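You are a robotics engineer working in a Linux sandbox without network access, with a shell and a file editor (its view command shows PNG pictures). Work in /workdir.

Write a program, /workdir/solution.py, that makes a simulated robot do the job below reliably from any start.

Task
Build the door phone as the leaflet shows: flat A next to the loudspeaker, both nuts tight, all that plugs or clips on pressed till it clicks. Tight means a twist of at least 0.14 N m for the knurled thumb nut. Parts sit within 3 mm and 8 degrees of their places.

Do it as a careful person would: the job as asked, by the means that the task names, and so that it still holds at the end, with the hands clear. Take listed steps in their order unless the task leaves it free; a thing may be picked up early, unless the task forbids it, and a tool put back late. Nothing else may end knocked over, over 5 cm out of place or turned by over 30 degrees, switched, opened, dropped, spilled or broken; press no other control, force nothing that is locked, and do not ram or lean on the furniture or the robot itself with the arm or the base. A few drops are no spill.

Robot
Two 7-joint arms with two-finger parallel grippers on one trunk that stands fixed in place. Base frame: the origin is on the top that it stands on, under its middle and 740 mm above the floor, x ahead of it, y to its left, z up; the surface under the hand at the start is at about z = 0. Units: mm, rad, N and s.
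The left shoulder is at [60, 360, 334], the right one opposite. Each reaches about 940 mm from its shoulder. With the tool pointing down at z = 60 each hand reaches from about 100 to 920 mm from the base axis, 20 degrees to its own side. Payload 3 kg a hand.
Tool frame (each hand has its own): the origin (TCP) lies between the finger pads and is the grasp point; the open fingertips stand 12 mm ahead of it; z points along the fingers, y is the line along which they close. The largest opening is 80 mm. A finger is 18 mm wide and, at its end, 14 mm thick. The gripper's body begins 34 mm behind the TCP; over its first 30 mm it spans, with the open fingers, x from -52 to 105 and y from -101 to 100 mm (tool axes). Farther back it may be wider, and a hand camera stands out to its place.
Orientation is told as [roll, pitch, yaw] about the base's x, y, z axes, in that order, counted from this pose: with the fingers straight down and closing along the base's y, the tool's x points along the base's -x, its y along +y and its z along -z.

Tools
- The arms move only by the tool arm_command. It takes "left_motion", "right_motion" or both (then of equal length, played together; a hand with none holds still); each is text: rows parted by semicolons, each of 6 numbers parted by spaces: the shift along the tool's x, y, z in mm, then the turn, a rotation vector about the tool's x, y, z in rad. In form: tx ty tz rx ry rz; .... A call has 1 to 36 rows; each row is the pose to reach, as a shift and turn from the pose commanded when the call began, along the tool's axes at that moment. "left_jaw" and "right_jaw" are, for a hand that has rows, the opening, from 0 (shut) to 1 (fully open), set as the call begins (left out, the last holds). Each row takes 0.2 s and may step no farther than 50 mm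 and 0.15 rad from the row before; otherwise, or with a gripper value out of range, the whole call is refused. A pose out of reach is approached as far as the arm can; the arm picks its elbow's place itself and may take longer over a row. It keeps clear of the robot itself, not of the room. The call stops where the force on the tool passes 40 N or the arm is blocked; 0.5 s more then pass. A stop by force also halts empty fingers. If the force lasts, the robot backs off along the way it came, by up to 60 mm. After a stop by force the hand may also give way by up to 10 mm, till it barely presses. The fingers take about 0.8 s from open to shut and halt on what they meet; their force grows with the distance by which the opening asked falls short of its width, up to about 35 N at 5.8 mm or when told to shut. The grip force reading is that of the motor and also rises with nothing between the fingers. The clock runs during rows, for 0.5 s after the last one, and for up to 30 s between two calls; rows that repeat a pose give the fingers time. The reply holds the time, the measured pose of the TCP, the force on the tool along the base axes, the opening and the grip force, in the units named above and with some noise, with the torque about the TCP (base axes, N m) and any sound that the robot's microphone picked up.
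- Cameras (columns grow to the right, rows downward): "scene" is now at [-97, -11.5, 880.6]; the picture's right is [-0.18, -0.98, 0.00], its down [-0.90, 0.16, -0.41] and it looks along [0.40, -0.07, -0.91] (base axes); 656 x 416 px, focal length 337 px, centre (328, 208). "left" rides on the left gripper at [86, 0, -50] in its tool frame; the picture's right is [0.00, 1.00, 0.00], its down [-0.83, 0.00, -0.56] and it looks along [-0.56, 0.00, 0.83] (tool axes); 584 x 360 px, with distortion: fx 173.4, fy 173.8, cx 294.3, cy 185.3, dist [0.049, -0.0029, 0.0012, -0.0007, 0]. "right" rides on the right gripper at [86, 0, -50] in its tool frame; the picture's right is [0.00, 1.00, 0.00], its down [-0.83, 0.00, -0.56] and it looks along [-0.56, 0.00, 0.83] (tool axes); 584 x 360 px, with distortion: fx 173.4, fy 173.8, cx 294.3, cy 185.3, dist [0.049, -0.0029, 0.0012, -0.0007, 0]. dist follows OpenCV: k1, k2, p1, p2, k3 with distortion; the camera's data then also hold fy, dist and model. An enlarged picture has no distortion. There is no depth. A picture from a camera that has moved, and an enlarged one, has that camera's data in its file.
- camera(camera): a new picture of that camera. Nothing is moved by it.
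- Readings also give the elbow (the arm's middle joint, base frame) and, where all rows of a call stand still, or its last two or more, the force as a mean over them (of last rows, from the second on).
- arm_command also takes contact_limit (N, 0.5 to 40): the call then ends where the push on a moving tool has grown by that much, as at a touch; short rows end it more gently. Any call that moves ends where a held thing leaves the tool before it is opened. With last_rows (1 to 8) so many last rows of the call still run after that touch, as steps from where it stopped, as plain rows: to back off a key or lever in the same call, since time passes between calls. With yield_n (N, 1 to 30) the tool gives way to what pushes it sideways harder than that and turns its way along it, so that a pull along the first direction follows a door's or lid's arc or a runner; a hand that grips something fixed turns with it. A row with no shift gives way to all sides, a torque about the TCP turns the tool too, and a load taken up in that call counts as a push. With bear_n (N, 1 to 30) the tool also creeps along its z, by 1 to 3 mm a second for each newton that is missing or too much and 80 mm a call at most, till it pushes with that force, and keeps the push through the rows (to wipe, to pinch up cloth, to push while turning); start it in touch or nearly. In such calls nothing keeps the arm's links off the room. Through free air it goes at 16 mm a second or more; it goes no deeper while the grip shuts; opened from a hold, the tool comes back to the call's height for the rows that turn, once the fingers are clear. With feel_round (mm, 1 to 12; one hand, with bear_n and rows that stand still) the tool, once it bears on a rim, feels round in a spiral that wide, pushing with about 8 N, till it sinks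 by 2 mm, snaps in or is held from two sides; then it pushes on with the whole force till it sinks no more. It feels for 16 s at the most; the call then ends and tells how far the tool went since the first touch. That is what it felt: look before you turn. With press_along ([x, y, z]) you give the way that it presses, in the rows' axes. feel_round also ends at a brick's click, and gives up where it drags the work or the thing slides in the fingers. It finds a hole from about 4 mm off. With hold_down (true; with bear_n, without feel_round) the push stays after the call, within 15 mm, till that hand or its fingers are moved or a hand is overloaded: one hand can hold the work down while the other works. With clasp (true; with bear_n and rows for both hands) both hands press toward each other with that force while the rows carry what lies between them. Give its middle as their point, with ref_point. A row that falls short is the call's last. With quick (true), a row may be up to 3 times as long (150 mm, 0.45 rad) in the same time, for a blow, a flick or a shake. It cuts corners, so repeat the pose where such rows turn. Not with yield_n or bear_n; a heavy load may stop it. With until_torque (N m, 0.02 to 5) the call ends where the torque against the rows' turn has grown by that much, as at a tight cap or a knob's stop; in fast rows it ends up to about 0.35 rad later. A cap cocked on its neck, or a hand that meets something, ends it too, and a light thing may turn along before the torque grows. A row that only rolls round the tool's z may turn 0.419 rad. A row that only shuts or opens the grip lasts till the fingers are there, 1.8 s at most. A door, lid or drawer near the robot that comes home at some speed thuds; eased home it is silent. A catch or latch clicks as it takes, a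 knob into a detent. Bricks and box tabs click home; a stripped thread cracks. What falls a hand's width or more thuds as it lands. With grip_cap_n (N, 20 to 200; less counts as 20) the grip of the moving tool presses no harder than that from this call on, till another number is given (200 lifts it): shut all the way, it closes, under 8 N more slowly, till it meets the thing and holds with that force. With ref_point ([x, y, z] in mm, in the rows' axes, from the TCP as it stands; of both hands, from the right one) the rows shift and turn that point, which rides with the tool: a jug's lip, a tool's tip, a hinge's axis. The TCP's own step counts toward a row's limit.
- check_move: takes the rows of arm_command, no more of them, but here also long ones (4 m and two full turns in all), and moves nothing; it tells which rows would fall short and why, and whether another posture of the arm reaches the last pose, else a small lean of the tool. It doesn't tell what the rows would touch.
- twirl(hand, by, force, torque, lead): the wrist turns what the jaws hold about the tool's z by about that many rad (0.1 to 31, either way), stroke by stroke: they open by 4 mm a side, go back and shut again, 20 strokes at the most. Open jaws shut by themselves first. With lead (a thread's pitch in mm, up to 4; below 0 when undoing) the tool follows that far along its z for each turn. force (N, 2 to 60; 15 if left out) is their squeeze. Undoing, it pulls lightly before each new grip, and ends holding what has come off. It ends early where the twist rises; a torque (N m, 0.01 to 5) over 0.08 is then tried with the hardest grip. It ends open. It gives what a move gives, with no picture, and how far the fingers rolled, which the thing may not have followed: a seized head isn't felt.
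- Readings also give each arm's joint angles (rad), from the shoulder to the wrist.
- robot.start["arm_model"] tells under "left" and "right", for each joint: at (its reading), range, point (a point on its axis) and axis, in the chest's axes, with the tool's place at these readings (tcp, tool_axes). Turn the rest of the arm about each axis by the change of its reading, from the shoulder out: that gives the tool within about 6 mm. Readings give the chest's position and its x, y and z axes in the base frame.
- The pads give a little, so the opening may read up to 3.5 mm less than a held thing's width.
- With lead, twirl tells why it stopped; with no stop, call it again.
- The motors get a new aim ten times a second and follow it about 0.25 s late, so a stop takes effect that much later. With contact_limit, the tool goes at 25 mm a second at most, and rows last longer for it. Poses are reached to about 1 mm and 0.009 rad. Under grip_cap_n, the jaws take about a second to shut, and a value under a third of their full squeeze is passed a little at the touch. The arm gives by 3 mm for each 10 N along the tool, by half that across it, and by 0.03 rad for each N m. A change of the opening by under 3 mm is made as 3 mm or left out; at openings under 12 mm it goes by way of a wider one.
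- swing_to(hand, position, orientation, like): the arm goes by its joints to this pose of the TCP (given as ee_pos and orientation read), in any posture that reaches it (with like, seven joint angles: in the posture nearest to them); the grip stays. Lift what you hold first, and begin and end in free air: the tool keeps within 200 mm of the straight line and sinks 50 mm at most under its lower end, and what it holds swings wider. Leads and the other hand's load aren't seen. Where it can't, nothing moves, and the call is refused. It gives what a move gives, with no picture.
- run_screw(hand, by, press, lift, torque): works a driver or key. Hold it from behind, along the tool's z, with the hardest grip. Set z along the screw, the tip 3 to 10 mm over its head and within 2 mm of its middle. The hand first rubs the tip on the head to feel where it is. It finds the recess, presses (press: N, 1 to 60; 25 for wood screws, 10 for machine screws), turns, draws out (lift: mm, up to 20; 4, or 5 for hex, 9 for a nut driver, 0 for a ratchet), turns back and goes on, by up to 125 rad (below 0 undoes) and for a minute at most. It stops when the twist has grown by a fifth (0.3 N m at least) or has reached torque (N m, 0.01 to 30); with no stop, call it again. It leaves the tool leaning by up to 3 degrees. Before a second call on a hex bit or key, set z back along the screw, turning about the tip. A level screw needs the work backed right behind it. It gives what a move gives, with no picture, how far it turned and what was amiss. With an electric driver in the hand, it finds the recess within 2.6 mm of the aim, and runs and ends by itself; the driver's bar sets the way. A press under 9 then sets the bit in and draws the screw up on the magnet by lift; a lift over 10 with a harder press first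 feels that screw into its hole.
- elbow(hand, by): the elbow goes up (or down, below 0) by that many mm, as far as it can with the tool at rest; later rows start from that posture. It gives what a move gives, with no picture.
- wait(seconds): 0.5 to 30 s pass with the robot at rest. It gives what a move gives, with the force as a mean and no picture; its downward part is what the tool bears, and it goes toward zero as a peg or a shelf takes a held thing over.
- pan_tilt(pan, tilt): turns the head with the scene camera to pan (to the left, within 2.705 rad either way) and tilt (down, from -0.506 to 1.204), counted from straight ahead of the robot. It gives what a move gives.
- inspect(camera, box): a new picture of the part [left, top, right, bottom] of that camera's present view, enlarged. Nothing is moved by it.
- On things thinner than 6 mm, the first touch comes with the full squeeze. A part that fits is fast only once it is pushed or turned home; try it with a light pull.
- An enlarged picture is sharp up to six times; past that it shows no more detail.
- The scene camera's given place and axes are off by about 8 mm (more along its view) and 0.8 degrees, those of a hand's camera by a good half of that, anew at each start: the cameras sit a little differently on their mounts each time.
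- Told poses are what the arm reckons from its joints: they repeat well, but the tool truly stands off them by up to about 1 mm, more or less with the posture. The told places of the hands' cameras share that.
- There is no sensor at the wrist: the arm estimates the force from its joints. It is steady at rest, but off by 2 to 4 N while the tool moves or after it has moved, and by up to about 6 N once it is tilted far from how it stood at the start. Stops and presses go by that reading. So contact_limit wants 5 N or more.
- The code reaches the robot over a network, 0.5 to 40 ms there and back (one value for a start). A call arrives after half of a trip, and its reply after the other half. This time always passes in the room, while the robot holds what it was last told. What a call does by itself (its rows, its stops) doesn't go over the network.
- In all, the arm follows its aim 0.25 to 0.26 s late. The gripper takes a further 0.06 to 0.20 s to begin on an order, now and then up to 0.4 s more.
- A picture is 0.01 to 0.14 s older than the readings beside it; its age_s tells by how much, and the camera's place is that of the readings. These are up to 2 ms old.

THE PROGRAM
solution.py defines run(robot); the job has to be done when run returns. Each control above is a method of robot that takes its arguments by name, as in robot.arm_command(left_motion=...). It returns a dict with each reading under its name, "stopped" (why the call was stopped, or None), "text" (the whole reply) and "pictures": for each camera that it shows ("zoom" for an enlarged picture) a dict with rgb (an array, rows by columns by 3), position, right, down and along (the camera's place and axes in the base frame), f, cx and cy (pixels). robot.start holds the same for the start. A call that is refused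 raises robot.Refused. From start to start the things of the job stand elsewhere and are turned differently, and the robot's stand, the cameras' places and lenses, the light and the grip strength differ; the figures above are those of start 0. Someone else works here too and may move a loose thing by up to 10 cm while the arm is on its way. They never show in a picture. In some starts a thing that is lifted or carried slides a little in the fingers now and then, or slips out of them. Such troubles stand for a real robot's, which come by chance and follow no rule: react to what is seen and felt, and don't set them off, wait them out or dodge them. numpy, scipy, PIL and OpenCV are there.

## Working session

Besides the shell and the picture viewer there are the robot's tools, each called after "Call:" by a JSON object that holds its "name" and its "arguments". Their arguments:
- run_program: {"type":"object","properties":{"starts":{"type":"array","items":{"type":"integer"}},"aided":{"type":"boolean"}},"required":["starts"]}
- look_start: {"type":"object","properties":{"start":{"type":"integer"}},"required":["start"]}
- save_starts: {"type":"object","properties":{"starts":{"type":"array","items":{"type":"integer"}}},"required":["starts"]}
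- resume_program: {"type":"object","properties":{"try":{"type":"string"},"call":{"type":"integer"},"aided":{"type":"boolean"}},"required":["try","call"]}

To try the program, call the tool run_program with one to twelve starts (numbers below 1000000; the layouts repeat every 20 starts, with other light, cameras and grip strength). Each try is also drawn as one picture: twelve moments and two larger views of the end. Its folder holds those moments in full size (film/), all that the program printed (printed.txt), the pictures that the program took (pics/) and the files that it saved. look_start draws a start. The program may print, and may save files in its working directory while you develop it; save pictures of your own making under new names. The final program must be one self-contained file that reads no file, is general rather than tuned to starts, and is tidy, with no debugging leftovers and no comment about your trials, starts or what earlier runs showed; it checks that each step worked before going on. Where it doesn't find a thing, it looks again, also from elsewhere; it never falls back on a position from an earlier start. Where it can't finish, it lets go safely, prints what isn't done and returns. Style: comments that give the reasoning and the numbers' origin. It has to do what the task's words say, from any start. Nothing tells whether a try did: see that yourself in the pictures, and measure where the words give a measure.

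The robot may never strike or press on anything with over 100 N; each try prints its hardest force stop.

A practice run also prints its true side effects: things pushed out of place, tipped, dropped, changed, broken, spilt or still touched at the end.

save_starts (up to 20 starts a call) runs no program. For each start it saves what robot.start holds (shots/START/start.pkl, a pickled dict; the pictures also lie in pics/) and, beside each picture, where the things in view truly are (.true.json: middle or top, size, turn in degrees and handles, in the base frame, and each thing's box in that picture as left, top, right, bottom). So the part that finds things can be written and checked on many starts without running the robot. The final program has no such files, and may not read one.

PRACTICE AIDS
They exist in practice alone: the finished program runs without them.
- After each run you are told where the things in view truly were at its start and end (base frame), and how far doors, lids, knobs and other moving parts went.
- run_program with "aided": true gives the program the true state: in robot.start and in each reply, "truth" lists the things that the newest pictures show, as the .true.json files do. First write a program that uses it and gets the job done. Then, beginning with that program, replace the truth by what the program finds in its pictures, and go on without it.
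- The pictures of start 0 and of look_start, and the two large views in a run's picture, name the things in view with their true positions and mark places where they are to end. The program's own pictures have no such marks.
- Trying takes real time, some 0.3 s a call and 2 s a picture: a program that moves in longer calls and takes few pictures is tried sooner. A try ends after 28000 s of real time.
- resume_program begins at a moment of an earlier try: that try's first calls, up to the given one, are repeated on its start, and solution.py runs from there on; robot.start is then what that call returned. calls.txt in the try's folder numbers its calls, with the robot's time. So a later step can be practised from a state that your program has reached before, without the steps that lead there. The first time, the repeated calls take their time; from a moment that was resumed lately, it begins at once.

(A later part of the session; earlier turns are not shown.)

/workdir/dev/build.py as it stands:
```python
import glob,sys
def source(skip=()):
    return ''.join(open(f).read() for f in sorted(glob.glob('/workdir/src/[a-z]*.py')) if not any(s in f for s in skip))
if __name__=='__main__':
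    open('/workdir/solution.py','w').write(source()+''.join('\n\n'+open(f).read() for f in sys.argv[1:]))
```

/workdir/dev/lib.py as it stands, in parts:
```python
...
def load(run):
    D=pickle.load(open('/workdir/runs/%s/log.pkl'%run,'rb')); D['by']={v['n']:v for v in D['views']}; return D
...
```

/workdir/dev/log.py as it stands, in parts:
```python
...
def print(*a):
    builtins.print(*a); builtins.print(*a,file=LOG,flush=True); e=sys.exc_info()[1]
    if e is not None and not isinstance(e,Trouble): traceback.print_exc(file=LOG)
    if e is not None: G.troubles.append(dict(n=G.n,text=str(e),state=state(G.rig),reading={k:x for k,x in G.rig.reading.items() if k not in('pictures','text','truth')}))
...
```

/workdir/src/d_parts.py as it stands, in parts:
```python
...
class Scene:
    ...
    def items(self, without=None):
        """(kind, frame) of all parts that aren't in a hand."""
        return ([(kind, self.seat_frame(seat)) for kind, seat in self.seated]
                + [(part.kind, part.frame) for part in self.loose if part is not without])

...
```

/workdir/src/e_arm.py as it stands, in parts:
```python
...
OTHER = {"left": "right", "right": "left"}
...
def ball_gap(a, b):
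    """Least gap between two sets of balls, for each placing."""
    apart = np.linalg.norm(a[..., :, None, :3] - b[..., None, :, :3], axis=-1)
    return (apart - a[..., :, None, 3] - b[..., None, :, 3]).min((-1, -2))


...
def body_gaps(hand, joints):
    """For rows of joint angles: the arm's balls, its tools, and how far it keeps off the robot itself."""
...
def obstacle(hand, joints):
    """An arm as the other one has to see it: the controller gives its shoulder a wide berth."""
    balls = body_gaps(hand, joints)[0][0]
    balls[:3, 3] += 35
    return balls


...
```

```bash
cd /workdir && cat dev/log.py && cat dev/lib.py && ls runs | tr '\n' ' ' && grep -n "LEAFLET_S\|BOARD_\|CRADLE =" src/c_shapes.py
```

```text
# dev wrapper: logs, records views, saves states for resume
import pickle,time,traceback
np.set_printoptions(precision=2,suppress=True,linewidth=170)
class G: troubles=[]; moves=[]; n=0; views=[]; states={}; truth=[]; t0=time.time(); depth=0; rig=None; picture=None
RESUME=globals().get('RESUME'); LIMIT=globals().get('LIMIT',99)
import builtins,sys
LOG=open('log.txt','w')
def say(*a): builtins.print('%4d %4.0f'%(G.n,G.rig.reading['time_s']),'  '*G.depth+' '.join(str(x) for x in a),flush=True,file=LOG)
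def print(*a):
    builtins.print(*a); builtins.print(*a,file=LOG,flush=True); e=sys.exc_info()[1]
    if e is not None and not isinstance(e,Trouble): traceback.print_exc(file=LOG)
    if e is not None: G.troubles.append(dict(n=G.n,text=str(e),state=state(G.rig),reading={k:x for k,x in G.rig.reading.items() if k not in('pictures','text','truth')}))
_call=Rig.call
def _c(self,name,**a):
    G.n+=1
    try: r=_call(self,name,**a)
    except Refused as t:
        if name=='swing_to': say('REFUSED swing',a['hand'][0],np.round(a['position']),np.round(a['like'],2),str(t)[41:70] if 'no way there' not in str(t) else '')
        else: say('REFUSED',str(t)[:150])
        G.moves.append((G.n,name,a,str(t)))
        raise
    if name!='inspect': G.moves.append((G.n,name,a,{k:x for k,x in self.reading.items() if k not in('pictures','text','truth')}))
    if name=='inspect': G.picture=r['pictures']['zoom']; G.truth=r.get('truth') or []
    extra=[l for l in r['text'].split('\n') if not l.startswith(('left_','right_','chest','head ','time','stops so')) and 'joints allow' not in l and name!='inspect']
    if extra:
        h=a.get('hand') or ('left' if 'left_motion' in a else 'right')
        say('>',name[:5],h[0],self.tool(h)[:3,3].round(1),'F',self.force(h),' / '.join(extra).replace('the force on the tool changed by as much as was asked; the commanded pose now lies on the row\'s line','TOUCH')[:260])
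    return r
Rig.call=_c
_view=Rig.view
def _v(self,camera,point,half):
    v=_view(self,camera,point,half); P=dict(G.picture); P['rgb']=cv2.imencode('.jpg',P['rgb'],[1,97])[1]
    G.views.append(dict(n=G.n,camera=camera,point=point,half=half,picture=P,frame=v.frame,truth=G.truth,reading={k:x for k,x in self.reading.items() if k not in('pictures','text','truth')},state=state(self)))
    return v
Rig.view=_v
def pp(p): return None if p is None else dict(p.__dict__,kind=KINDS.index(p.kind))
def state(rig):
    s=rig.scene
    return dict(chassis=s.chassis,leaflet=s.leaflet,loose=[pp(p) for p in s.loose],seated=[(KINDS.index(k),x) for k,x in s.seated],held=pp(rig.held),corr=dict(rig.corrections),gains=dict(rig.gains),lost_at=s.lost_at,failed=list(s.failed))
def restore(rig,d):
    s=rig.scene; P=lambda p:None if p is None else Part(**dict(p,kind=KINDS[p['kind']]))
    s.chassis,s.leaflet,s.loose,s.seated,rig.held,rig.corrections=d['chassis'],d['leaflet'],[P(p) for p in d['loose']],tuple((KINDS[k],x) for k,x in d['seated']),P(d['held']),d['corr']
    rig.gains=d.get('gains') or {h:np.ones(3,np.float32) for h in HANDS}
    s.lost_at,s.failed=d['lost_at'],[f for f in d['failed'] if len(f)==2]
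def terr(p):
    n={'name plate A':'red','name plate B':'yellow','name plate C':'teal'}.get(p.kind.name,p.kind.name); c=[t for t in G.truth if n in t['name']]
    if not c: return ''
    t=min(c,key=lambda t:np.linalg.norm(p.middle-t['centre'])); yaw=np.degrees(np.arctan2(p.frame[1,0],p.frame[0,0]))
    return 'err%s tilt %d/%d'%((p.middle-t['centre']).round(1),np.degrees(np.arccos(np.clip(p.frame[2,2],-1,1))),t['tilt'])+(' yaw %d/%d'%(yaw,t['yaw']) if p.kind.symmetry else '')
def wrap(name,after=None,before=None):
    f=globals()[name]
    def g(*a,**k):
        x=before(*a,**k) if before else None
        r=f(*a,**k)
        if after: after(r,x,*a,**k)
        return r
    globals()[name]=g
def mark(rig,*a,**k): G.states[G.n]=state(rig)
wrap('look_at',lambda r,x,rig,hand,part,afresh:say('look',hand[0],afresh,r,'%.2f'%part.score,part.middle.round(1),'moved %.1f'%np.linalg.norm(part.middle-x),terr(part)),lambda rig,hand,part,afresh:part.middle)
wrap('measure_hold',lambda r,x,rig,view:say('hold %.2f'%rig.held.score,'change',step_between(inverse(x),inverse(rig.held.hold)),terr(rig.held)),lambda rig,view:rig.held.hold)
wrap('measure_chassis',lambda r,x,rig,view:say('chassis',rig.scene.chassis[:3,3],'change',step_between(x,rig.scene.chassis)[:3],'%.2f/%d'%(G.fit.found,G.fit.length)),lambda rig,view:rig.scene.chassis)
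wrap('track',lambda r,x,*a,**k:setattr(G,'fit',r))
wrap('close_on',lambda r,x,rig,part,pick:say('gripped',pick.hand[0],'w%.1f/%d'%(rig.opening(pick.hand),pick.width),'open +%.1f'%(pick.opening-pick.width),'lean %d/%d'%(np.degrees(lean(rig.tool(pick.hand))),np.degrees(lean(pick.hold))),pick.hold[:3,3]))
wrap('insert',lambda r,x,rig,home:say('inserted',r,(rig.tool(rig.held.hand)-home)[:3,3],'miss',*G.miss[-4:]))
wrap('tighten',lambda r,x,*a:say('tight',r))
wrap('sits_right',lambda r,x,rig,hand,part,seat:say('SITS',r,'%.2f'%part.score,place(inverse(rig.scene.seat_frame(seat)),part.frame[:3,3]),terr(part)))
wrap('survey',lambda r,x,sc,*a,**k:say('survey: missing',[k.name for k in missing_kinds(G.rig)],'low',[(p.kind.name,round(float(p.score),2)) for p in sc.loose if p.score<.5]))
for _n in ('take','carry_on','hunt'): wrap(_n,None,mark)
for _n in ('take','set_down','hand_over','seat_part','hunt','press_home','make_room','unscrew'): wrap(_n,None,lambda rig,*a,_n=_n,**k:say('==',_n,a[0].kind.name if a and hasattr(a[0],'kind') else '','(%ds)'%(time.time()-G.t0)))
_feel=Rig.feel
def _f(self,hand,target,*a,**k):
    r=_feel(self,hand,target,*a,**k); G.miss.append((self.tool(hand)-target)[:2,3].round(1)); return r
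Rig.feel=_f; G.miss=[]
_press=Rig.press
def _p(self,hand,free,force,home):
    _press(self,hand,free,force,home); say('pressed',force,'F',self.force(hand)-free,'left %.1f'%(self.tool(hand)[2,3]-home[2,3]))
Rig.press=_p
_build=build_in
def build_in(rig,kind,seat):
    if (kind,seat) in rig.scene.seated: return
    if len(rig.scene.seated)>=LIMIT: raise Trouble('limit')
    _build(rig,kind,seat)
_init=Rig.__init__; _ready=get_ready
def _i(self,robot,scene):
    G.rig=self
    if not RESUME: return _init(self,robot,scene)
    D=pickle.load(open('/workdir/runs/%s/log.pkl'%RESUME[0],'rb')); G.n=RESUME[1]
    self.robot,self.scene,self.reading,self.held,self.clicks=robot,scene,robot.start,None,0
    self.lenses,self.told_mounts=D['lenses'],D['told']; restore(self,D['states'][RESUME[1]])
Rig.__init__=_i
def get_ready(rig):
    if not RESUME: _ready(rig)
_run=run
def run(robot):
    try: _run(robot)
    finally:
        pickle.dump(dict(troubles=G.troubles,moves=G.moves,views=G.views,states=G.states,lenses=G.rig.lenses,told=G.rig.told_mounts),open('log.pkl','wb')); say('end (%ds) cpu %ds %dMB'%(time.time()-G.t0,time.process_time(),__import__('resource').getrusage(0).ru_maxrss//1024))
import sys,pickle,glob,time; sys.path.insert(0,'/workdir/dev')
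import build
exec(build.source(),globals())
def told(p):
    U,_,V=np.linalg.svd(np.c_[p['right'],p['down'],p['along']]); return pose(p['position'],U@V)
def tool_of(r,h): return pose(r[h+'_ee_pos'],Rotation.from_euler('xyz',r[h+'_orientation']).as_matrix()@DOWN)
def draw(view,items,s=2,g=1.4):
    im=cv2.resize(np.clip(255*(view.rgb[...,::-1]/255)**(1/g),0,255).astype(np.uint8),None,fx=s,fy=s,interpolation=cv2.INTER_CUBIC)
    for shape,frame in items:
        i=shape.visible_edges(place(inverse(frame),view.eye)); P=place(frame,shape.points[i]); P=P[view.clear(P)]
        for u,v in (view.project(P)+.5)*s-.5: cv2.circle(im,(int(u*16),int(v*16)),8,(255,0,255),-1,cv2.LINE_AA,4)
    return im
def sheet(ims,cols,w=584,out='/workdir/v/a.png',rot=True):
    ims=[cv2.resize(i[::-1,::-1] if rot else i,(w,int(w*i.shape[0]/i.shape[1]) if i.shape[0]==i.shape[1] else int(w*360/584)),interpolation=cv2.INTER_AREA) for i in ims]
    while len(ims)%cols: ims.append(ims[0]*0)
    cv2.imwrite(out,np.vstack([np.hstack(ims[k:k+cols]) for k in range(0,len(ims),cols)]))
YAW=lambda d: turn(EZ*np.radians(d))
SURVEYS={int(f.split('start')[1].split('/')[0]):f for f in glob.glob('/workdir/runs/00[78]_start*/survey.pkl')}
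np.set_printoptions(precision=2,suppress=True,linewidth=170)
def load(run):
    D=pickle.load(open('/workdir/runs/%s/log.pkl'%run,'rb')); D['by']={v['n']:v for v in D['views']}; return D
def view_of(v):
    P=dict(v['picture']); P['rgb']=cv2.imdecode(P['rgb'],1); w=View(P,v['frame']); r=v['reading']
    if v['camera'] in HANDS:
        w.rgb*=v['state'].get('gains',{}).get(v['camera'],v.get('gain',1))
        t=tool_of(r,v['camera']); w.screens=[(finger_shape(r[h+'_gripper_width']),tool_of(r,h)) for h in HANDS if np.linalg.norm(tool_of(r,h)[:3,3]-t[:3,3])<150]
    return w
def part_of(p): return None if p is None else Part(**dict(p,kind=KINDS[p['kind']]))
def scene_of(d):
    s=Scene(); s.chassis,s.leaflet,s.loose,s.seated=d['chassis'],d['leaflet'],[part_of(p) for p in d['loose']],tuple((KINDS[k],x) for k,x in d['seated']); s.failed=[f for f in d['failed'] if len(f)==2]; return s
class FakeRig(Rig):
    def __init__(self,d,reading):
        self.scene=scene_of(d); self.reading=reading; self.held=part_of(d['held']); self.corrections=d['corr']
002_start0 003_start0 004_start0 005_start0 006_start0 007_start16 008_start0 008_start1 008_start10 008_start12 008_start13 008_start17 008_start2 008_start3 008_start5 008_start8 009_start0 010_start0 011_start0 012_start0 013_start8 014_start0 015_start0 016_start0 017_start0 018_start0 019_start0 020_start0 021_start10 022_start0 022_start16 023_start21 023_start23 023_start28 023_start30 023_start32 023_start37 024_start30 024_start37 025_start0 025_start7 026_start0 026_start7 027_start0 027_start7 028_start7 029_start0 029_start1 029_start5 029_start8 030_start0 031_start8 032_start0 032_start1 032_start2 032_start8 033_start0 034_start43 034_start44 034_start46 034_start49 034_start50 034_start51 034_start52 034_start53 034_start56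 034_start7 035_start44 035_start51 035_start52 035_start53 035_start54 035_start55 035_start56 035_start57 035_start58 035_start59 035_start66 035_start69 036_start0 037_start44 037_start46 037_start49 037_start50 037_start51 037_start52 037_start53 037_start54 038_start45 038_start48 038_start54 038_start55 038_start56 038_start57 038_start58 038_start59 039_start100 039_start101 039_start102 039_start103 039_start104 039_start105 039_start106 039_start107 040_start100 040_start102 040_start103 040_start106 040_start107 040_start108 040_start109 040_start110 11:BOARD_SIZE, BOARD_TOP = (720, 270), 9.0
106:NEST_HEIGHT, CRADLE, BOARD_MIDDLE = 8, (297, 79), (0, 50)
117:LEAFLET_SIZE, LEAFLET_SHEET = (420, 300), pose(axes=turn(EX * np.pi / 3))
122:    faces = [(rect(*LEAFLET_SIZE, 0, (0, 155)), "white"), (rect(182, 42, DECAL, (100, 50)), "grey"),
125:    return [(place(LEAFLET_SHEET, corners), colour) for corners, colour in faces]
```

```bash
cd /workdir && ls runs/040_start100 && cat > dev/dist.py <<'EOF'
import pickle,glob,numpy as np,sys
np.set_printoptions(precision=0,suppress=True,linewidth=170)
for f in sorted(glob.glob('/workdir/runs/0[234]*/log.pkl')):
    run=f.split('/')[-2]
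    if run[:3] not in ('029','032','034','037','038','040'): continue
    try: D=pickle.load(open(f,'rb'))
    except Exception as e: continue
    last={}; out=[]
    for v in D['views']:
        r=v['reading']
        for t in v['truth']:
            c=np.array(t['centre'],float); key=t['name']
            same=[x for x in v['truth'] if x['name']==key]
            if key.startswith(('bell push','knurled','thumb')) or 'push' in key or 'nut' in key:
                # several of a name: match nearest of known
                L=last.setdefault(key,[])
                d=[np.linalg.norm(c-p) for p,_ in L]
                if not L or min(d)>6:
                    held=min(np.linalg.norm(c-np.array(r[h+'_ee_pos'])) for h in('left','right'))<30 or c[2]>27
                    if not held and v['n']>75: out.append((v['n'],key,None,c))
                    L.append((c,v['n']))
                continue
            if key in last:
                p,n0,washeld=last[key]
                held=min(np.linalg.norm(c-np.array(r[h+'_ee_pos'])) for h in('left','right'))<40
                if np.linalg.norm(c-p)>6 and not held and not (washeld and abs(c[0]-v['state']['chassis'][0,3])<6): out.append((v['n'],key,p,c,'HELD' if washeld else ''))
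            held=min(np.linalg.norm(c-np.array(r[h+'_ee_pos'])) for h in('left','right'))<40
            last[key]=(c,v['n'],held)
    print(run,len(D['views']),'; '.join('%d %s %s->%s %s'%(o[0],o[1],o[2],o[3],('' if o[2] is None else '%.0f %s'%(np.linalg.norm((o[2]-o[3])[:2]),o[4]))) for o in out))
EOF
OPENBLAS_NUM_THREADS=1 python3 dev/dist.py 2>&1 | cut -c1-420
```

```text
calls.txt
film
film.png
log.pkl
log.txt
pics
printed.txt
solution.py
029_start0 60 184 red name plate [299. -62.  48.]->[299. -62.  33.] 0 HELD
029_start1 137 222 red name plate [349.  88.  47.]->[350.  89.  33.] 1 HELD; 254 yellow name plate [349.  57.  47.]->[350.  56.  33.] 1 HELD; 283 teal name plate [350.  24.  47.]->[349.  24.  33.] 1 HELD; 306 steel bell push None->[440. -98.  15.] ; 526 round loudspeaker [341. 128.  27.]->[342. 135.  69.] 7 ; 526 red name plate [350.  89.  33.]->[351.  95.  67.] 6 ; 526 yellow name plate [350.  56.  33.]->[351.  63. 
029_start5 143 200 red name plate [349. -11.  47.]->[350. -11.  33.] 1 HELD; 230 yellow name plate [350. -44.  47.]->[350. -44.  33.] 0 HELD; 263 teal name plate [349. -76.  47.]->[350. -76.  33.] 1 HELD; 289 steel bell push None->[ 441. -200.   15.] 
029_start8 251 183 red name plate [350. -61.  48.]->[349. -62.  33.] 1 HELD; 232 yellow name plate [349. -94.  48.]->[350. -93.  33.] 1 HELD; 264 teal name plate [ 349. -126.   47.]->[ 349. -126.   33.] 0 HELD; 289 steel bell push None->[ 471. -280.   15.] 
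032_start0 140 183 red name plate [298. -62.  48.]->[299. -62.  33.] 1 HELD; 223 yellow name plate [298. -94.  47.]->[299. -94.  33.] 1 HELD; 254 teal name plate [ 299. -126.   49.]->[ 299. -126.   33.] 0 HELD; 332 steel bell push None->[389. 107.  16.] 
032_start1 141 180 red name plate [349.  89.  48.]->[349.  89.  33.] 0 HELD; 212 yellow name plate [349.  56.  47.]->[350.  56.  33.] 1 HELD; 241 teal name plate [349.  24.  47.]->[349.  25.  33.] 1 HELD; 267 steel bell push None->[ 440. -100.   16.] 
032_start2 136 192 red name plate [ 300. -112.   47.]->[ 300. -113.   33.] 1 HELD; 228 yellow name plate [ 299. -146.   47.]->[ 299. -145.   33.] 1 HELD; 258 teal name plate [ 299. -177.   48.]->[ 299. -177.   33.] 0 HELD
032_start8 150 106 round loudspeaker [326. 120.  17.]->[363. 117.  17.] 37 ; 201 red name plate [349. -62.  48.]->[350. -62.  33.] 1 HELD; 247 yellow name plate [350. -95.  48.]->[349. -94.  33.] 1 HELD; 280 teal name plate [ 349. -127.   47.]->[ 349. -127.   33.] 0 HELD; 303 steel bell push None->[ 470. -281.   15.] 
034_start43 143 180 red name plate [299. -62.  48.]->[299. -62.  33.] 0 HELD; 228 yellow name plate [299. -94.  48.]->[299. -94.  33.] 0 HELD; 262 teal name plate [ 299. -127.   48.]->[ 299. -127.   33.] 0 HELD; 286 steel bell push None->[ 388. -281.   15.] 
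034_start46 199 78 camera module [255. 342.  71.]->[ 471. -219.   24.] 601 HELD; 78 door phone leaflet [633.  80. 133.]->[643.  84. 133.] 11 ; 201 red name plate [349.  88.  48.]->[350.  88.  33.] 1 HELD; 231 yellow name plate [349.  56.  48.]->[349.  56.  33.] 0 HELD; 262 teal name plate [350.  25.  48.]->[349.  25.  33.] 1 HELD; 291 steel bell push None->[409. 290.  16.] ; 357 steel bell push None->[440. 260.  16.]
034_start49 212 209 red name plate [ 278. -254.   78.]->[470. 320.  22.] 605 HELD; 236 red name plate [348.  88.  49.]->[350.  89.  33.] 2 HELD; 267 yellow name plate [349.  56.  48.]->[349.  56.  33.] 0 HELD; 303 teal name plate [349.  24.  47.]->[350.  24.  33.] 1 HELD; 373 steel bell push None->[ 471. -128.   15.] ; 516 knurled thumb nut None->[440.  81.  17.] ; 536 knurled thumb nut None->[471. 111.  17.] ; 572 k
034_start50 190 63 camera module [241. 101.  17.]->[166. 116.  15.] 76 ; 193 red name plate [350.  38.  48.]->[349.  38.  33.] 1 HELD; 225 yellow name plate [349.   7.  48.]->[349.   6.  33.] 1 HELD; 257 teal name plate [349. -26.  48.]->[350. -26.  33.] 1 HELD
034_start7 159 80 camera module [222. 276.  70.]->[410.  80.  24.] 272 HELD; 197 red name plate [ 374. -310.   64.]->[411.  80.  16.] 392 HELD; 242 red name plate [350.  88.  47.]->[350.  89.  33.] 1 HELD; 279 yellow name plate [350.  56.  47.]->[350.  56.  33.] 0 HELD; 310 teal name plate [349.  24.  48.]->[350.  24.  33.] 1 HELD; 334 steel bell push None->[ 443. -129.   16.] ; 405 steel bell push None->[ 468. -220.
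037_start44 139 184 red name plate [349. -62.  48.]->[350. -62.  33.] 1 HELD; 215 yellow name plate [349. -94.  48.]->[350. -94.  33.] 1 HELD; 246 teal name plate [ 349. -126.   46.]->[ 350. -126.   33.] 1 HELD; 378 steel bell push None->[ 472. -280.   15.] 
037_start46 154 78 camera module [244. 337.  74.]->[ 410. -130.   24.] 496 HELD; 200 red name plate [350.  88.  48.]->[350.  88.  33.] 0 HELD; 215 yellow name plate [ 423. -298.   13.]->[ 346. -334.   13.] 85 ; 244 yellow name plate [349.  57.  48.]->[350.  57.  33.] 1 HELD; 273 teal name plate [349.  24.  48.]->[350.  24.  33.] 1 HELD; 297 steel bell push None->[440. 291.  16.] ; 318 steel bell push None->[410. 259.
037_start49 139 178 red name plate [ 279. -255.   79.]->[ 470. -160.   22.] 213 HELD; 206 red name plate [350.  88.  48.]->[349.  89.  33.] 1 HELD; 240 yellow name plate [350.  56.  48.]->[349.  56.  33.] 1 HELD; 271 teal name plate [349.  24.  48.]->[349.  24.  33.] 0 HELD
037_start50 149 191 red name plate [349.  39.  47.]->[350.  39.  33.] 1 HELD; 221 yellow name plate [349.   6.  47.]->[349.   7.  33.] 1 HELD; 254 teal name plate [350. -25.  47.]->[350. -26.  33.] 1 HELD; 506 knurled thumb nut None->[442.  30.  17.] 
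037_start51 143 189 red name plate [349.  88.  47.]->[349.  88.  33.] 0 HELD; 221 yellow name plate [349.  55.  48.]->[349.  56.  33.] 1 HELD; 252 teal name plate [350.  23.  48.]->[349.  24.  33.] 1 HELD; 276 steel bell push None->[ 471. -131.   16.] ; 392 steel bell push None->[ 471. -218.   16.] 
037_start52 143 77 camera module [230. 193.  73.]->[ 471. -100.   24.] 379 HELD; 210 red name plate [350.  88.  47.]->[350.  88.  33.] 0 HELD; 241 yellow name plate [349.  56.  48.]->[349.  56.  33.] 0 HELD; 273 teal name plate [349.  24.  47.]->[349.  24.  33.] 0 HELD; 391 steel bell push None->[ 469. -129.   15.] 
037_start53 152 81 camera module [185. 239.  71.]->[ 422. -271.   24.] 562 HELD; 117 round loudspeaker [281. 231.  17.]->[317. 208.  17.] 43 ; 119 round loudspeaker [317. 208.  17.]->[325. 202.  17.] 10 ; 240 red name plate [299.  38.  48.]->[300.  39.  33.] 1 HELD; 271 yellow name plate [300.   6.  48.]->[299.   6.  33.] 1 HELD; 301 teal name plate [299. -25.  48.]->[299. -26.  33.] 1 HELD
037_start54 251 188 red name plate [349.  38.  48.]->[349.  38.  33.] 0 HELD; 217 yellow name plate [349.   6.  47.]->[350.   6.  33.] 1 HELD; 250 teal name plate [350. -26.  48.]->[349. -26.  33.] 1 HELD; 336 steel bell push None->[ 471. -270.   16.] 
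038_start45 143 196 red name plate [349. -12.  47.]->[349. -12.  33.] 0 HELD; 228 yellow name plate [349. -44.  48.]->[349. -44.  33.] 0 HELD; 259 teal name plate [349. -76.  48.]->[349. -76.  33.] 0 HELD; 283 steel bell push None->[ 440. -201.   15.] 
038_start48 149 184 red name plate [349. -62.  47.]->[349. -63.  33.] 1 HELD; 233 yellow name plate [350. -95.  47.]->[350. -94.  33.] 1 HELD; 240 teal name plate [ 411. -189.   22.]->[ 445. -233.   22.] 56 ; 243 teal name plate [ 445. -233.   22.]->[ 463. -257.   22.] 30 ; 272 teal name plate [ 349. -126.   48.]->[ 350. -127.   33.] 1 HELD; 295 steel bell push None->[ 472. -280.   15.] 
038_start54 145 186 red name plate [348.  38.  47.]->[349.  38.  33.] 1 HELD; 218 yellow name plate [350.   6.  47.]->[350.   6.  33.] 0 HELD; 249 teal name plate [349. -26.  48.]->[350. -26.  33.] 1 HELD; 271 steel bell push None->[470. 331.  16.] ; 292 steel bell push None->[ 470. -269.   16.] 
038_start55 144 188 red name plate [299.  40.  47.]->[300.  38.  33.] 2 HELD; 220 yellow name plate [300.   6.  47.]->[300.   7.  33.] 1 HELD; 250 teal name plate [299. -27.  47.]->[300. -26.  33.] 1 HELD; 283 steel bell push None->[ 419. -151.   15.] 
038_start56 158 152 fob reader [259. 200.  74.]->[371.  90.  19.] 157 HELD; 228 red name plate [ 249. -112.   47.]->[ 250. -113.   33.] 1 HELD; 255 yellow name plate [ 252. -508.   63.]->[340.  60.  16.] 575 HELD; 299 yellow name plate [ 250. -144.   47.]->[ 250. -145.   33.] 1 HELD; 329 teal name plate [ 249. -178.   48.]->[ 250. -177.   33.] 1 HELD; 404 steel bell push None->[341.  60.  16.] ; 477 steel bell push N
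038_start57 156 183 red name plate [350.  89.  48.]->[349.  88.  33.] 1 HELD; 216 yellow name plate [350.  56.  47.]->[349.  56.  33.] 1 HELD; 248 teal name plate [349.  24.  48.]->[350.  24.  33.] 1 HELD; 264 steel bell push None->[ 321. -367.    7.] ; 344 steel bell push None->[410. 291.  15.] 
038_start58 147 192 red name plate [349.  37.  47.]->[349.  38.  33.] 1 HELD; 227 yellow name plate [349.   5.  48.]->[349.   6.  33.] 1 HELD; 255 teal name plate [350. -27.  49.]->[350. -26.  33.] 1 HELD; 447 knurled thumb nut None->[468. -91.  19.] 
038_start59 144 192 red name plate [349.  89.  49.]->[349.  89.  33.] 0 HELD; 222 yellow name plate [349.  56.  48.]->[349.  56.  33.] 0 HELD; 254 teal name plate [349.  25.  47.]->[350.  25.  33.] 1 HELD; 358 steel bell push None->[ 339. -234.   16.] ; 361 steel bell push None->[ 355. -180.   15.] ; 386 steel bell push None->[ 471. -129.   15.] 
040_start100 258 73 camera module [164.  95.  71.]->[  4. 240.  15.] 216 HELD
040_start102 139 188 red name plate [ 299. -112.   47.]->[ 299. -112.   33.] 0 HELD; 213 yellow name plate [ 300. -448.   72.]->[357. 118.  22.] 569 HELD; 238 yellow name plate [ 299. -145.   47.]->[ 299. -145.   33.] 0 HELD; 268 teal name plate [ 299. -176.   47.]->[ 299. -176.   33.] 0 HELD
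040_start103 79 182 red name plate [299. -62.  48.]->[300. -62.  33.] 1 HELD; 234 yellow name plate [299. -94.  48.]->[299. -94.  33.] 0 HELD; 266 teal name plate [ 299. -126.   48.]->[ 300. -126.   33.] 1 HELD; 292 steel bell push None->[ 390. -280.   15.] 
040_start106 151 79 camera module [243. 341.  74.]->[441. 290.  24.] 204 HELD; 114 round loudspeaker [312. 256.  17.]->[382. 326.  17.] 99 ; 212 red name plate [349.  89.  48.]->[349.  89.  33.] 0 HELD; 243 yellow name plate [349.  57.  47.]->[350.  57.  33.] 1 HELD; 273 teal name plate [350.  24.  48.]->[349.  25.  33.] 1 HELD; 341 steel bell push None->[411. 291.  16.] ; 412 steel bell push None->[440. 261.  16.] 
040_start107 144 60 camera module [212. 284.  15.]->[184. 365.  15.] 86 ; 77 camera module [184. 365.  15.]->[171. 368.  15.] 13 ; 93 camera module [171. 368.  15.]->[154. 378.  15.] 20 
040_start108 146 182 red name plate [350. -61.  48.]->[349. -62.  33.] 1 HELD; 231 yellow name plate [349. -94.  47.]->[349. -94.  33.] 0 HELD; 265 teal name plate [ 349. -126.   48.]->[ 350. -126.   33.] 1 HELD; 290 steel bell push None->[ 470. -279.   15.] 
040_start109 142 181 red name plate [ 277. -254.   79.]->[ 471. -161.   22.] 215 HELD; 208 red name plate [348.  88.  48.]->[350.  88.  33.] 2 HELD; 240 yellow name plate [350.  56.  48.]->[350.  56.  33.] 0 HELD; 269 teal name plate [349.  24.  48.]->[350.  24.  33.] 1 HELD; 343 steel bell push None->[ 472. -128.   16.] 
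040_start110 147 77 camera module [230.  98.  71.]->[470. 239.  24.] 278 HELD; 212 red name plate [350.  39.  48.]->[350.  39.  33.] 0 HELD; 244 yellow name plate [349.   7.  47.]->[349.   7.  33.] 0 HELD; 273 teal name plate [350. -25.  47.]->[350. -25.  33.] 0 HELD
```

```bash
cd /workdir/dev && cat > t30.py <<'EOF'
from lib import *
D=load('040_start100')
for n,name,a,r in D['moves']:
    if 58<=n<=72:
        print(n,name,{k:(np.round(v,2).tolist() if not isinstance(v,str) else v[-60:]) for k,v in a.items()}, r if isinstance(r,str) else (r['time_s'],r['left_ee_pos'],r['right_ee_pos'],r['left_gripper_width'],r['right_gripper_width']))
EOF
OPENBLAS_NUM_THREADS=1 python3 t30.py | cut -c1-330; grep -h "slipped" ../runs/*/printed.txt | sort | uniq -c; grep -l "slipped" ../runs/*/printed.txt
```

```text
58 arm_command {'right_motion': '0.1706 -0.5350 34.2217 0.0020 0.0000 0.0042'} (98.3, [360.1, 399.9, 600.0], [164.2, 95.6, 115.8], 80.1, 80.1)
60 arm_command {'right_jaw': 0.52, 'right_motion': '0.0020 -0.0025;0.3652 -0.7531 49.9594 -0.0000 0.0040 -0.0050'} (100.3, [360.0, 399.9, 600.0], [163.3, 95.2, 65.6], 80.1, 42.0)
62 arm_command {'right_motion': '-0.5683 0.2631 4.8077 -0.0031 -0.0021 0.0037'} (101.2, [360.1, 399.9, 600.0], [163.5, 95.1, 60.3], 80.1, 42.0)
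63 arm_command {'contact_limit': 7.0, 'right_motion': '-0.0020 0.0035;-0.4285 0.3829 39.5074 -0.0051 -0.0021 0.0037'} (104.5, [360.1, 399.9, 600.0], [164.3, 95.3, 21.7], 80.1, 42.0)
64 arm_command {'right_jaw': 0.0, 'right_motion': '0000 0.0000 0.0000;0.0000 0.0000 0.0000 0.0000 0.0000 0.0000'} (106.0, [360.1, 399.9, 600.0], [164.2, 95.3, 21.7], 80.1, 29.2)
65 arm_command {'right_motion': '0 0.0000 0.0000;-0.0240 0.0840 -11.9997 0.0000 0.0000 0.0000'} (107.1, [360.1, 399.9, 600.0], [164.3, 95.1, 33.4], 80.1, 29.2)
66 arm_command {'right_motion': '0 0.0000 0.0000;0.0000 -0.0000 -45.0000 0.0000 0.0000 0.0000'} (108.0, [360.1, 399.9, 600.0], [163.8, 94.7, 78.6], 80.1, 29.2)
68 arm_command {'right_motion': '00 0.0000 0.0000;0.0000 0.0000 -71.4019 0.0000 0.0000 0.0000'} (109.2, [360.1, 399.9, 599.9], [163.8, 94.8, 150.1], 80.1, 29.2)
69 swing_to {'hand': 'right', 'position': [346.86, 57.74, 370.34], 'orientation': [0.52, 0.72, -2.46], 'like': [0.42, -0.35, 0.68, 2.43, -0.84, 0.78, -1.95]} (110.6, [360.1, 399.7, 599.9], [163.3, 83.5, 133.0], 80.1, 0.0)
70 arm_command {'right_motion': '0.0000 0.0000 -17.0304 0.0000 0.0000 0.0000'} (111.4, [360.1, 400.0, 599.8], [162.6, 81.4, 149.3], 80.1, 0.0)
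71 swing_to {'hand': 'right', 'position': [445.9, 82.18, 334.08], 'orientation': [-0.14, 0.36, 2.42], 'like': [0.23, 0.09, 0.74, 2.02, -0.52, 1.01, -1.22]} (114.8, [360.1, 399.9, 599.8], [445.8, 82.1, 334.2], 80.1, 0.0)
72 swing_to {'hand': 'right', 'position': [249.5, 82.72, 218.7], 'orientation': [-0.0, 0.4, -0.0], 'like': [1.4, 0.07, -0.34, 2.28, 0.43, 1.05, 0.79]} (118.2, [360.1, 399.9, 599.8], [249.5, 82.9, 218.5], 80.1, 0.0)
      1 camera module: the camera module slipped out of the fingers
      2 fob reader: the fob reader slipped out of the fingers
      3 loudspeaker: the loudspeaker slipped out of the fingers
      1 rain hood: the rain hood slipped out of the fingers
      3 thumb nut: the thumb nut slipped out of the fingers
../runs/026_start7/printed.txt
../runs/027_start7/printed.txt
../runs/029_start1/printed.txt
../runs/034_start7/printed.txt
../runs/038_start56/printed.txt
../runs/038_start58/printed.txt
../runs/039_start101/printed.txt
../runs/040_start100/printed.txt
```

View /workdir/start0/pics/000_scene.png

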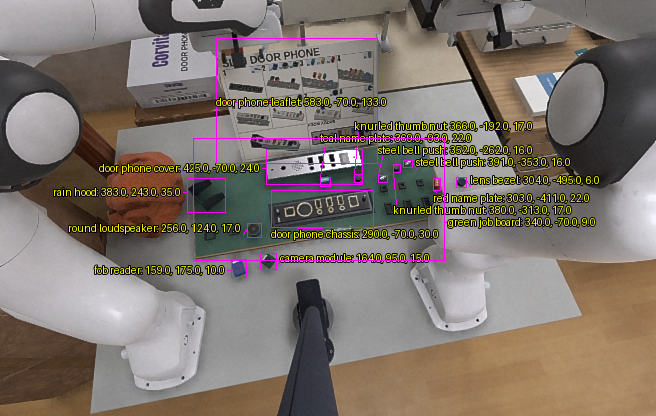

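```bash
cd /workdir && for r in 038_start56 038_start58 034_start7 029_start1; do f=runs/$r/log.txt; [ -f $f ] || f=runs/$r/printed.txt; echo "--- $r"; grep -B3 -A5 "slipped" $f | cut -c1-170 | head -30; done
```

```text
--- 038_start56
 152  224 look l True True 0.77 [371.5  90.   18.6] moved 1.2 err[ 0.5  0.  -0.4] tilt 0/0 yaw -90/-90
 154  225 look l False True 0.79 [371.6  90.3  18.6] moved 0.3 err[ 0.6  0.3 -0.4] tilt 0/0 yaw -90/-90
 158  232 gripped l w39.6/40 open +9.0 lean 5/0 [-0.    0.   21.25]
fob reader: the fob reader slipped out of the fingers
 160  234 == hunt  (396s)
 161  234 > arm_c l [367.6  90.3  92.6] F [-0.1 -0.4 -0.8] stopped in row 1 (left hand): the held thing left the tool; the commanded pose is now the measured one
 164  237 == take fob reader (401s)
 168  242 look l True True 0.76 [369.6  91.2  18.5] moved 0.9 err[ 0.6  0.2 -0.5] tilt 0/0 yaw -80/-81
 170  243 look l False True 0.77 [369.2  90.2  18.8] moved 1.1 err[ 0.2 -0.8 -0.2] tilt 0/0 yaw -80/-81
--- 038_start58
 442  642 hold 0.96 change [-0.66  0.15 -0.69  0.   -0.   -0.  ] err[-0.6 -0.1 -0.6] tilt 0/0
 442  642 == seat_part thumb nut (969s)
 444  645 > swing r [450.8 -64.6 154.8] F [ 0.1 -2.9  2.5] heard: thud / stopped (right hand): the held thing left the tool; the commanded pose is now the measured one
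thumb nut: the thumb nut slipped out of the fingers
 444  645 == take thumb nut (974s)
 447  651 look r True True 0.75 [ 402.3 -145.9   16.4] moved 0.2 err[ 0.3  0.1 -0.6] tilt 0/0
 449  655 look r False True 0.74 [ 402.3 -145.5   16.5] moved 0.4 err[ 0.3  0.5 -0.5] tilt 0/0
 452  661 gripped r w19.1/20 open +12.0 lean 0/0 [-0.    0.   15.75]
 455  663 hold 0.89 change [ 0.08  0.73  0.93  0.   -0.   -0.  ] err[-0.5 -0.1 -0.1] tilt 0/2
--- 034_start7
 534  746 look r True True 0.75 [ 405.2 -159.3   16.6] moved 1.6 err[ 0.2  0.7 -0.4] tilt 0/0
 536  750 look r False True 0.73 [ 405.4 -159.2   16.8] moved 0.3 err[ 0.4  0.8 -0.2] tilt 0/0
 539  756 gripped r w18.6/20 open +12.0 lean 0/0 [-0.    0.   15.75]
thumb nut: the thumb nut slipped out of the fingers
 540  757 == take thumb nut (1202s)
 541  760 > arm_c r [ 405.  -159.2   42.9] F [0.6 1.3 0. ] stopped in row 1 (right hand): the held thing left the tool; the commanded pose is now the measured one
 544  762 look r True True 0.75 [440.2 -92.2  16.7] moved 0.5 err[ 0.2  0.8 -0.3] tilt 0/0
 546  766 look r False True 0.76 [440.1 -92.5  16.6] moved 0.3 err[ 0.1  0.5 -0.4] tilt 0/0
 549  771 gripped r w18.6/20 open +12.0 lean 0/0 [-0.    0.   15.75]
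--- 029_start1
 526  875 hold 0.90 change [ 1.61  0.12 -0.54  0.01 -0.19  0.  ] err[ 0.1 -0.6  0.2] tilt 12/13
 526  875 == set_down  (1197s)
 528  879 > swing r [405.2 124.2 110.5] F [-2.2  0.9  0.8] stopped (right hand): the held thing left the tool; the commanded pose is now the measured one
thumb nut: the thumb nut slipped out of the fingers
 528  879 == take thumb nut (1209s)
 533  885 look r True True 0.62 [414.3  -3.   16.7] moved 0.3 err[ 0.3  1.  -0.3] tilt 0/0
 536  890 look r False True 0.64 [414.5  -3.4  16.5] moved 0.5 err[ 0.5  0.6 -0.5] tilt 0/0
 538  892 > arm_c r [415.3  -2.8  60.2] F [-0.9  1.4  2.3] stopped in row 4 (right hand): TOUCH, as far along as the tool got
thumb nut: the right hand didn't get hold of the thumb nut
```

```bash
cd /workdir/dev && cat > t31.py <<'EOF'
from lib import *
dev=[];ref=[];drift=[]
for f in sorted(glob.glob('../runs/040_*/log.pkl')):
    D=pickle.load(open(f,'rb')); prev=None
    for n,name,a,r in D['moves']:
        if name=='swing_to':
            h=a['hand']
            if isinstance(r,str):
                q0=np.array(prev[h+'_joint angles']); q1=np.array(a['like']); balls,tools,own=body_gaps(h,np.linspace(q0,q1,14))
                oa=ball_gap(balls,obstacle(OTHER[h],np.array(prev[OTHER[h]+'_joint angles'])))
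                P=tools[:,:3,3]; line=np.linspace(P[0],P[-1],14)
                ref.append((f[8:20],n,r[19:75],'own %.0f/%.0f/%.0f other %.0f/%.0f/%.0f sink %.0f off %.0f'%(own[0],own.min(),own[-1],oa[0],oa.min(),oa[-1],min(P[0,2],P[-1,2])-P[:,2].min(),np.linalg.norm(P-line,axis=1).max())))
            else: dev.append(np.abs(np.array(r[h+'_joint angles'])-a['like']).max())
        if not isinstance(r,str): prev=r
dev=np.array(dev); print(len(dev),np.percentile(dev,[50,90,97,99,100]),len(ref))
for r in ref[:40]: print(*r)
EOF
OPENBLAS_NUM_THREADS=1 python3 t31.py | cut -c1-200
```

```text
548 [0.02 0.07 0.13 0.17 1.54] 21
040_start102 322 it found no way there; nothing moved own 75/1/1 other 81/40/40 sink 0 off 10
040_start102 324 it found no way there; nothing moved own 28/1/1 other 56/40/40 sink 0 off 3
040_start102 325 it found no way there; nothing moved own 28/1/1 other 56/40/40 sink 0 off 3
040_start103 184 it found no way there; nothing moved own 123/15/15 other 175/35/36 sink 0 off 56
040_start103 186 it found no way there; nothing moved own 80/15/15 other 93/36/36 sink 0 off 30
040_start103 187 it found no way there; nothing moved own 80/41/41 other 93/44/44 sink 0 off 6
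040_start103 189 it found no way there; nothing moved own 42/15/15 other 52/36/36 sink 0 off 7
040_start103 190 it found no way there; nothing moved own 42/15/15 other 52/36/36 sink 0 off 7
040_start103 195 it found no way there; nothing moved own 41/23/40 other 52/32/43 sink 10 off 23
040_start103 196 it found no way there; nothing moved own 41/23/23 other 52/32/32 sink 0 off 6
040_start103 302 it found no way there; nothing moved own 68/68/152 other 446/210/210 sink 0 off 94
040_start103 304 it found no way there; nothing moved own 92/92/152 other 413/210/210 sink 0 off 41
040_start106 195 it found no way there; nothing moved own 61/49/49 other 165/137/298 sink 0 off 220
040_start106 406 it found no way there; nothing moved own 161/161/195 other 432/429/429 sink 0 off 87
040_start108 198 it found no way there; nothing moved own 122/116/116 other 155/155/326 sink 11 off 27
040_start109 298 it found no way there; nothing moved own 156/97/97 other 332/180/180 sink 10 off 31
040_start110 371 it found no way there; nothing moved own 197/39/39 other 429/45/45 sink 0 off 249
040_start110 373 it found no way there; nothing moved own 186/39/39 other 404/45/45 sink 0 off 120
040_start110 375 it found no way there; nothing moved own 133/39/39 other 148/45/45 sink 0 off 31
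040_start110 376 it found no way there; nothing moved own 133/39/39 other 148/45/45 sink 0 off 31
040_start110 405 it found no way there; nothing moved own 185/91/91 other 375/172/172 sink 12 off 34
```

```bash
cd /workdir/dev && cat t25.py && cat > t32.py <<'EOF'
from lib import *
import json
j=json.load(open('/workdir/start0/pics/000_scene.json')); print({k:v for k,v in j.items()})
p=np.array(j['position']); A=np.c_[j['right'],j['down'],j['along']]
for uv in ((90,411),(581,315),(116,130),(215,113),(380,86),(440,110),(310,320),(165,365),(450,305)):
    d=A@np.array([(uv[0]-328)/337,(uv[1]-208)/337,1]); print(uv,(p-d*p[2]/d[2]).round())
EOF
python3 t32.py; sed -n 75,210p ../src/a_geom.py | grep -n "def \|class "; grep -n "def \|class " ../src/b_fit.py
```

```text
# map of where a part can be picked at all: t25.py KIND
from lib import *
import sys
kind={'camera':CAMERA,'push':PUSH,'nut':NUT,'fob':FOB,'plate':PLATES[0],'hood':HOOD}[sys.argv[1]]
D=load('040_start107'); v2=D['by'][57]
rig=FakeRig(v2['state'],v2['reading']); sc=rig.scene; sc.loose=[]
sc.chassis=pose([390,-200,9],sc.chassis[:3,:3]); sc.leaflet=shifted(sc.leaflet,[50,-280,0])
xs=range(260,-61,-40); ys=range(640,-1,-40)
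print('    '+''.join('%4d'%y for y in ys))
for x in xs:
    row=''
    for y in ys:
        if np.hypot(x-60,y-360)<85 or np.hypot(x,y)<60: row+='   #'; continue
        F=shifted(grounded(kind,YAW(27)@shortest_turn(kind.rests[0],EZ)),[x,y,sc.level(np.array([x,y,0]))])
        p=Part(kind,F); sc.loose=[p]; pl=Planner(rig,p,kind.seats[0]); k=pl.pick(True)
        row+='   '+(k.hand[0] if k else '.')
    print('%4d'%x+row,flush=True)
{'position': [-97.0, -11.5, 880.6], 'right': [-0.1794, -0.9838, 0.0], 'down': [-0.8971, 0.1636, -0.4104], 'along': [0.4037, -0.0736, -0.9119], 'f': 336.9, 'cx': 328.0, 'cy': 208.0, 'age_s': 0.096}
(90, 411) [-105.  535.    0.]
(581, 315) [-110. -654.    0.]
(116, 130) [684. 535.   0.]
(215, 113) [696. 221.   0.]
(380, 86) [ 711. -340.    0.]
(440, 110) [ 575. -509.    0.]
(310, 320) [-0. 16.  0.]
(165, 365) [-39. 370.   0.]
(450, 305) [ -28. -339.    0.]
1:def angle_between(a, b):
5:def shortest_turn(a, b):
13:def frame_along(z, y_hint):
23:def ring(diameter, z, at=(0, 0), sides=24):
29:def rect(width, length, z, at=(0, 0)):
34:def sweep(*items):
60:class Shape:
63:    def __init__(self, faces, spacing=1.0, backing=()):
98:    def hits(self, eye, targets):
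115:    def hides(self, eye, targets, slack=0.4):
118:    def visible_edges(self, eye, among=True):
123:    def apparent(self, index, eye):
131:    def colours_seen(self, eye, targets):
21:def chroma(rgb):
27:def likeness(rgb, paint):
39:def off_board(rgb):
45:def gleam(rgb):
53:def faint(one, other):
58:def edge_maps(rgb):
70:class View:
73:    def __init__(self, picture, frame):
86:    def eye(self):
89:    def project(self, points):
95:    def inside(self, pixels, margin=0):
98:    def scale(self, point):
102:    def sample(self, pixels):
107:    def cues(self, point, cell):
123:    def forget_cues(self):
126:    def explain(self, things):
137:    def clear(self, points, screens=()):
146:def mosaic(views, centre, reach, scale=1.7):
153:    def blended(strip):
170:class EdgeMatch:
175:    def __init__(self, shape, frame, view, reach, screens):
218:    def moved(self, world):
222:    def misses(self, world, tolerance):
230:    def weakest_share(self, trust):
237:class Fit:
247:def fit_edges(shape, frame, view, slack, reaches=(2.5, 1.2, 0.7), screens=()):
271:def leeway(frame, axes, shifts, turns):
282:def spread_directions(count):
292:def picked(weights, count):
299:def stencil(shape, sight_line):
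332:def stencil_scores(shape, view, frames, shifts, cell):
359:def grid_shifts(reach, step, axes=np.eye(3)):
365:def best_placings(shape, view, frames, shifts, count, cell=0.65):
```

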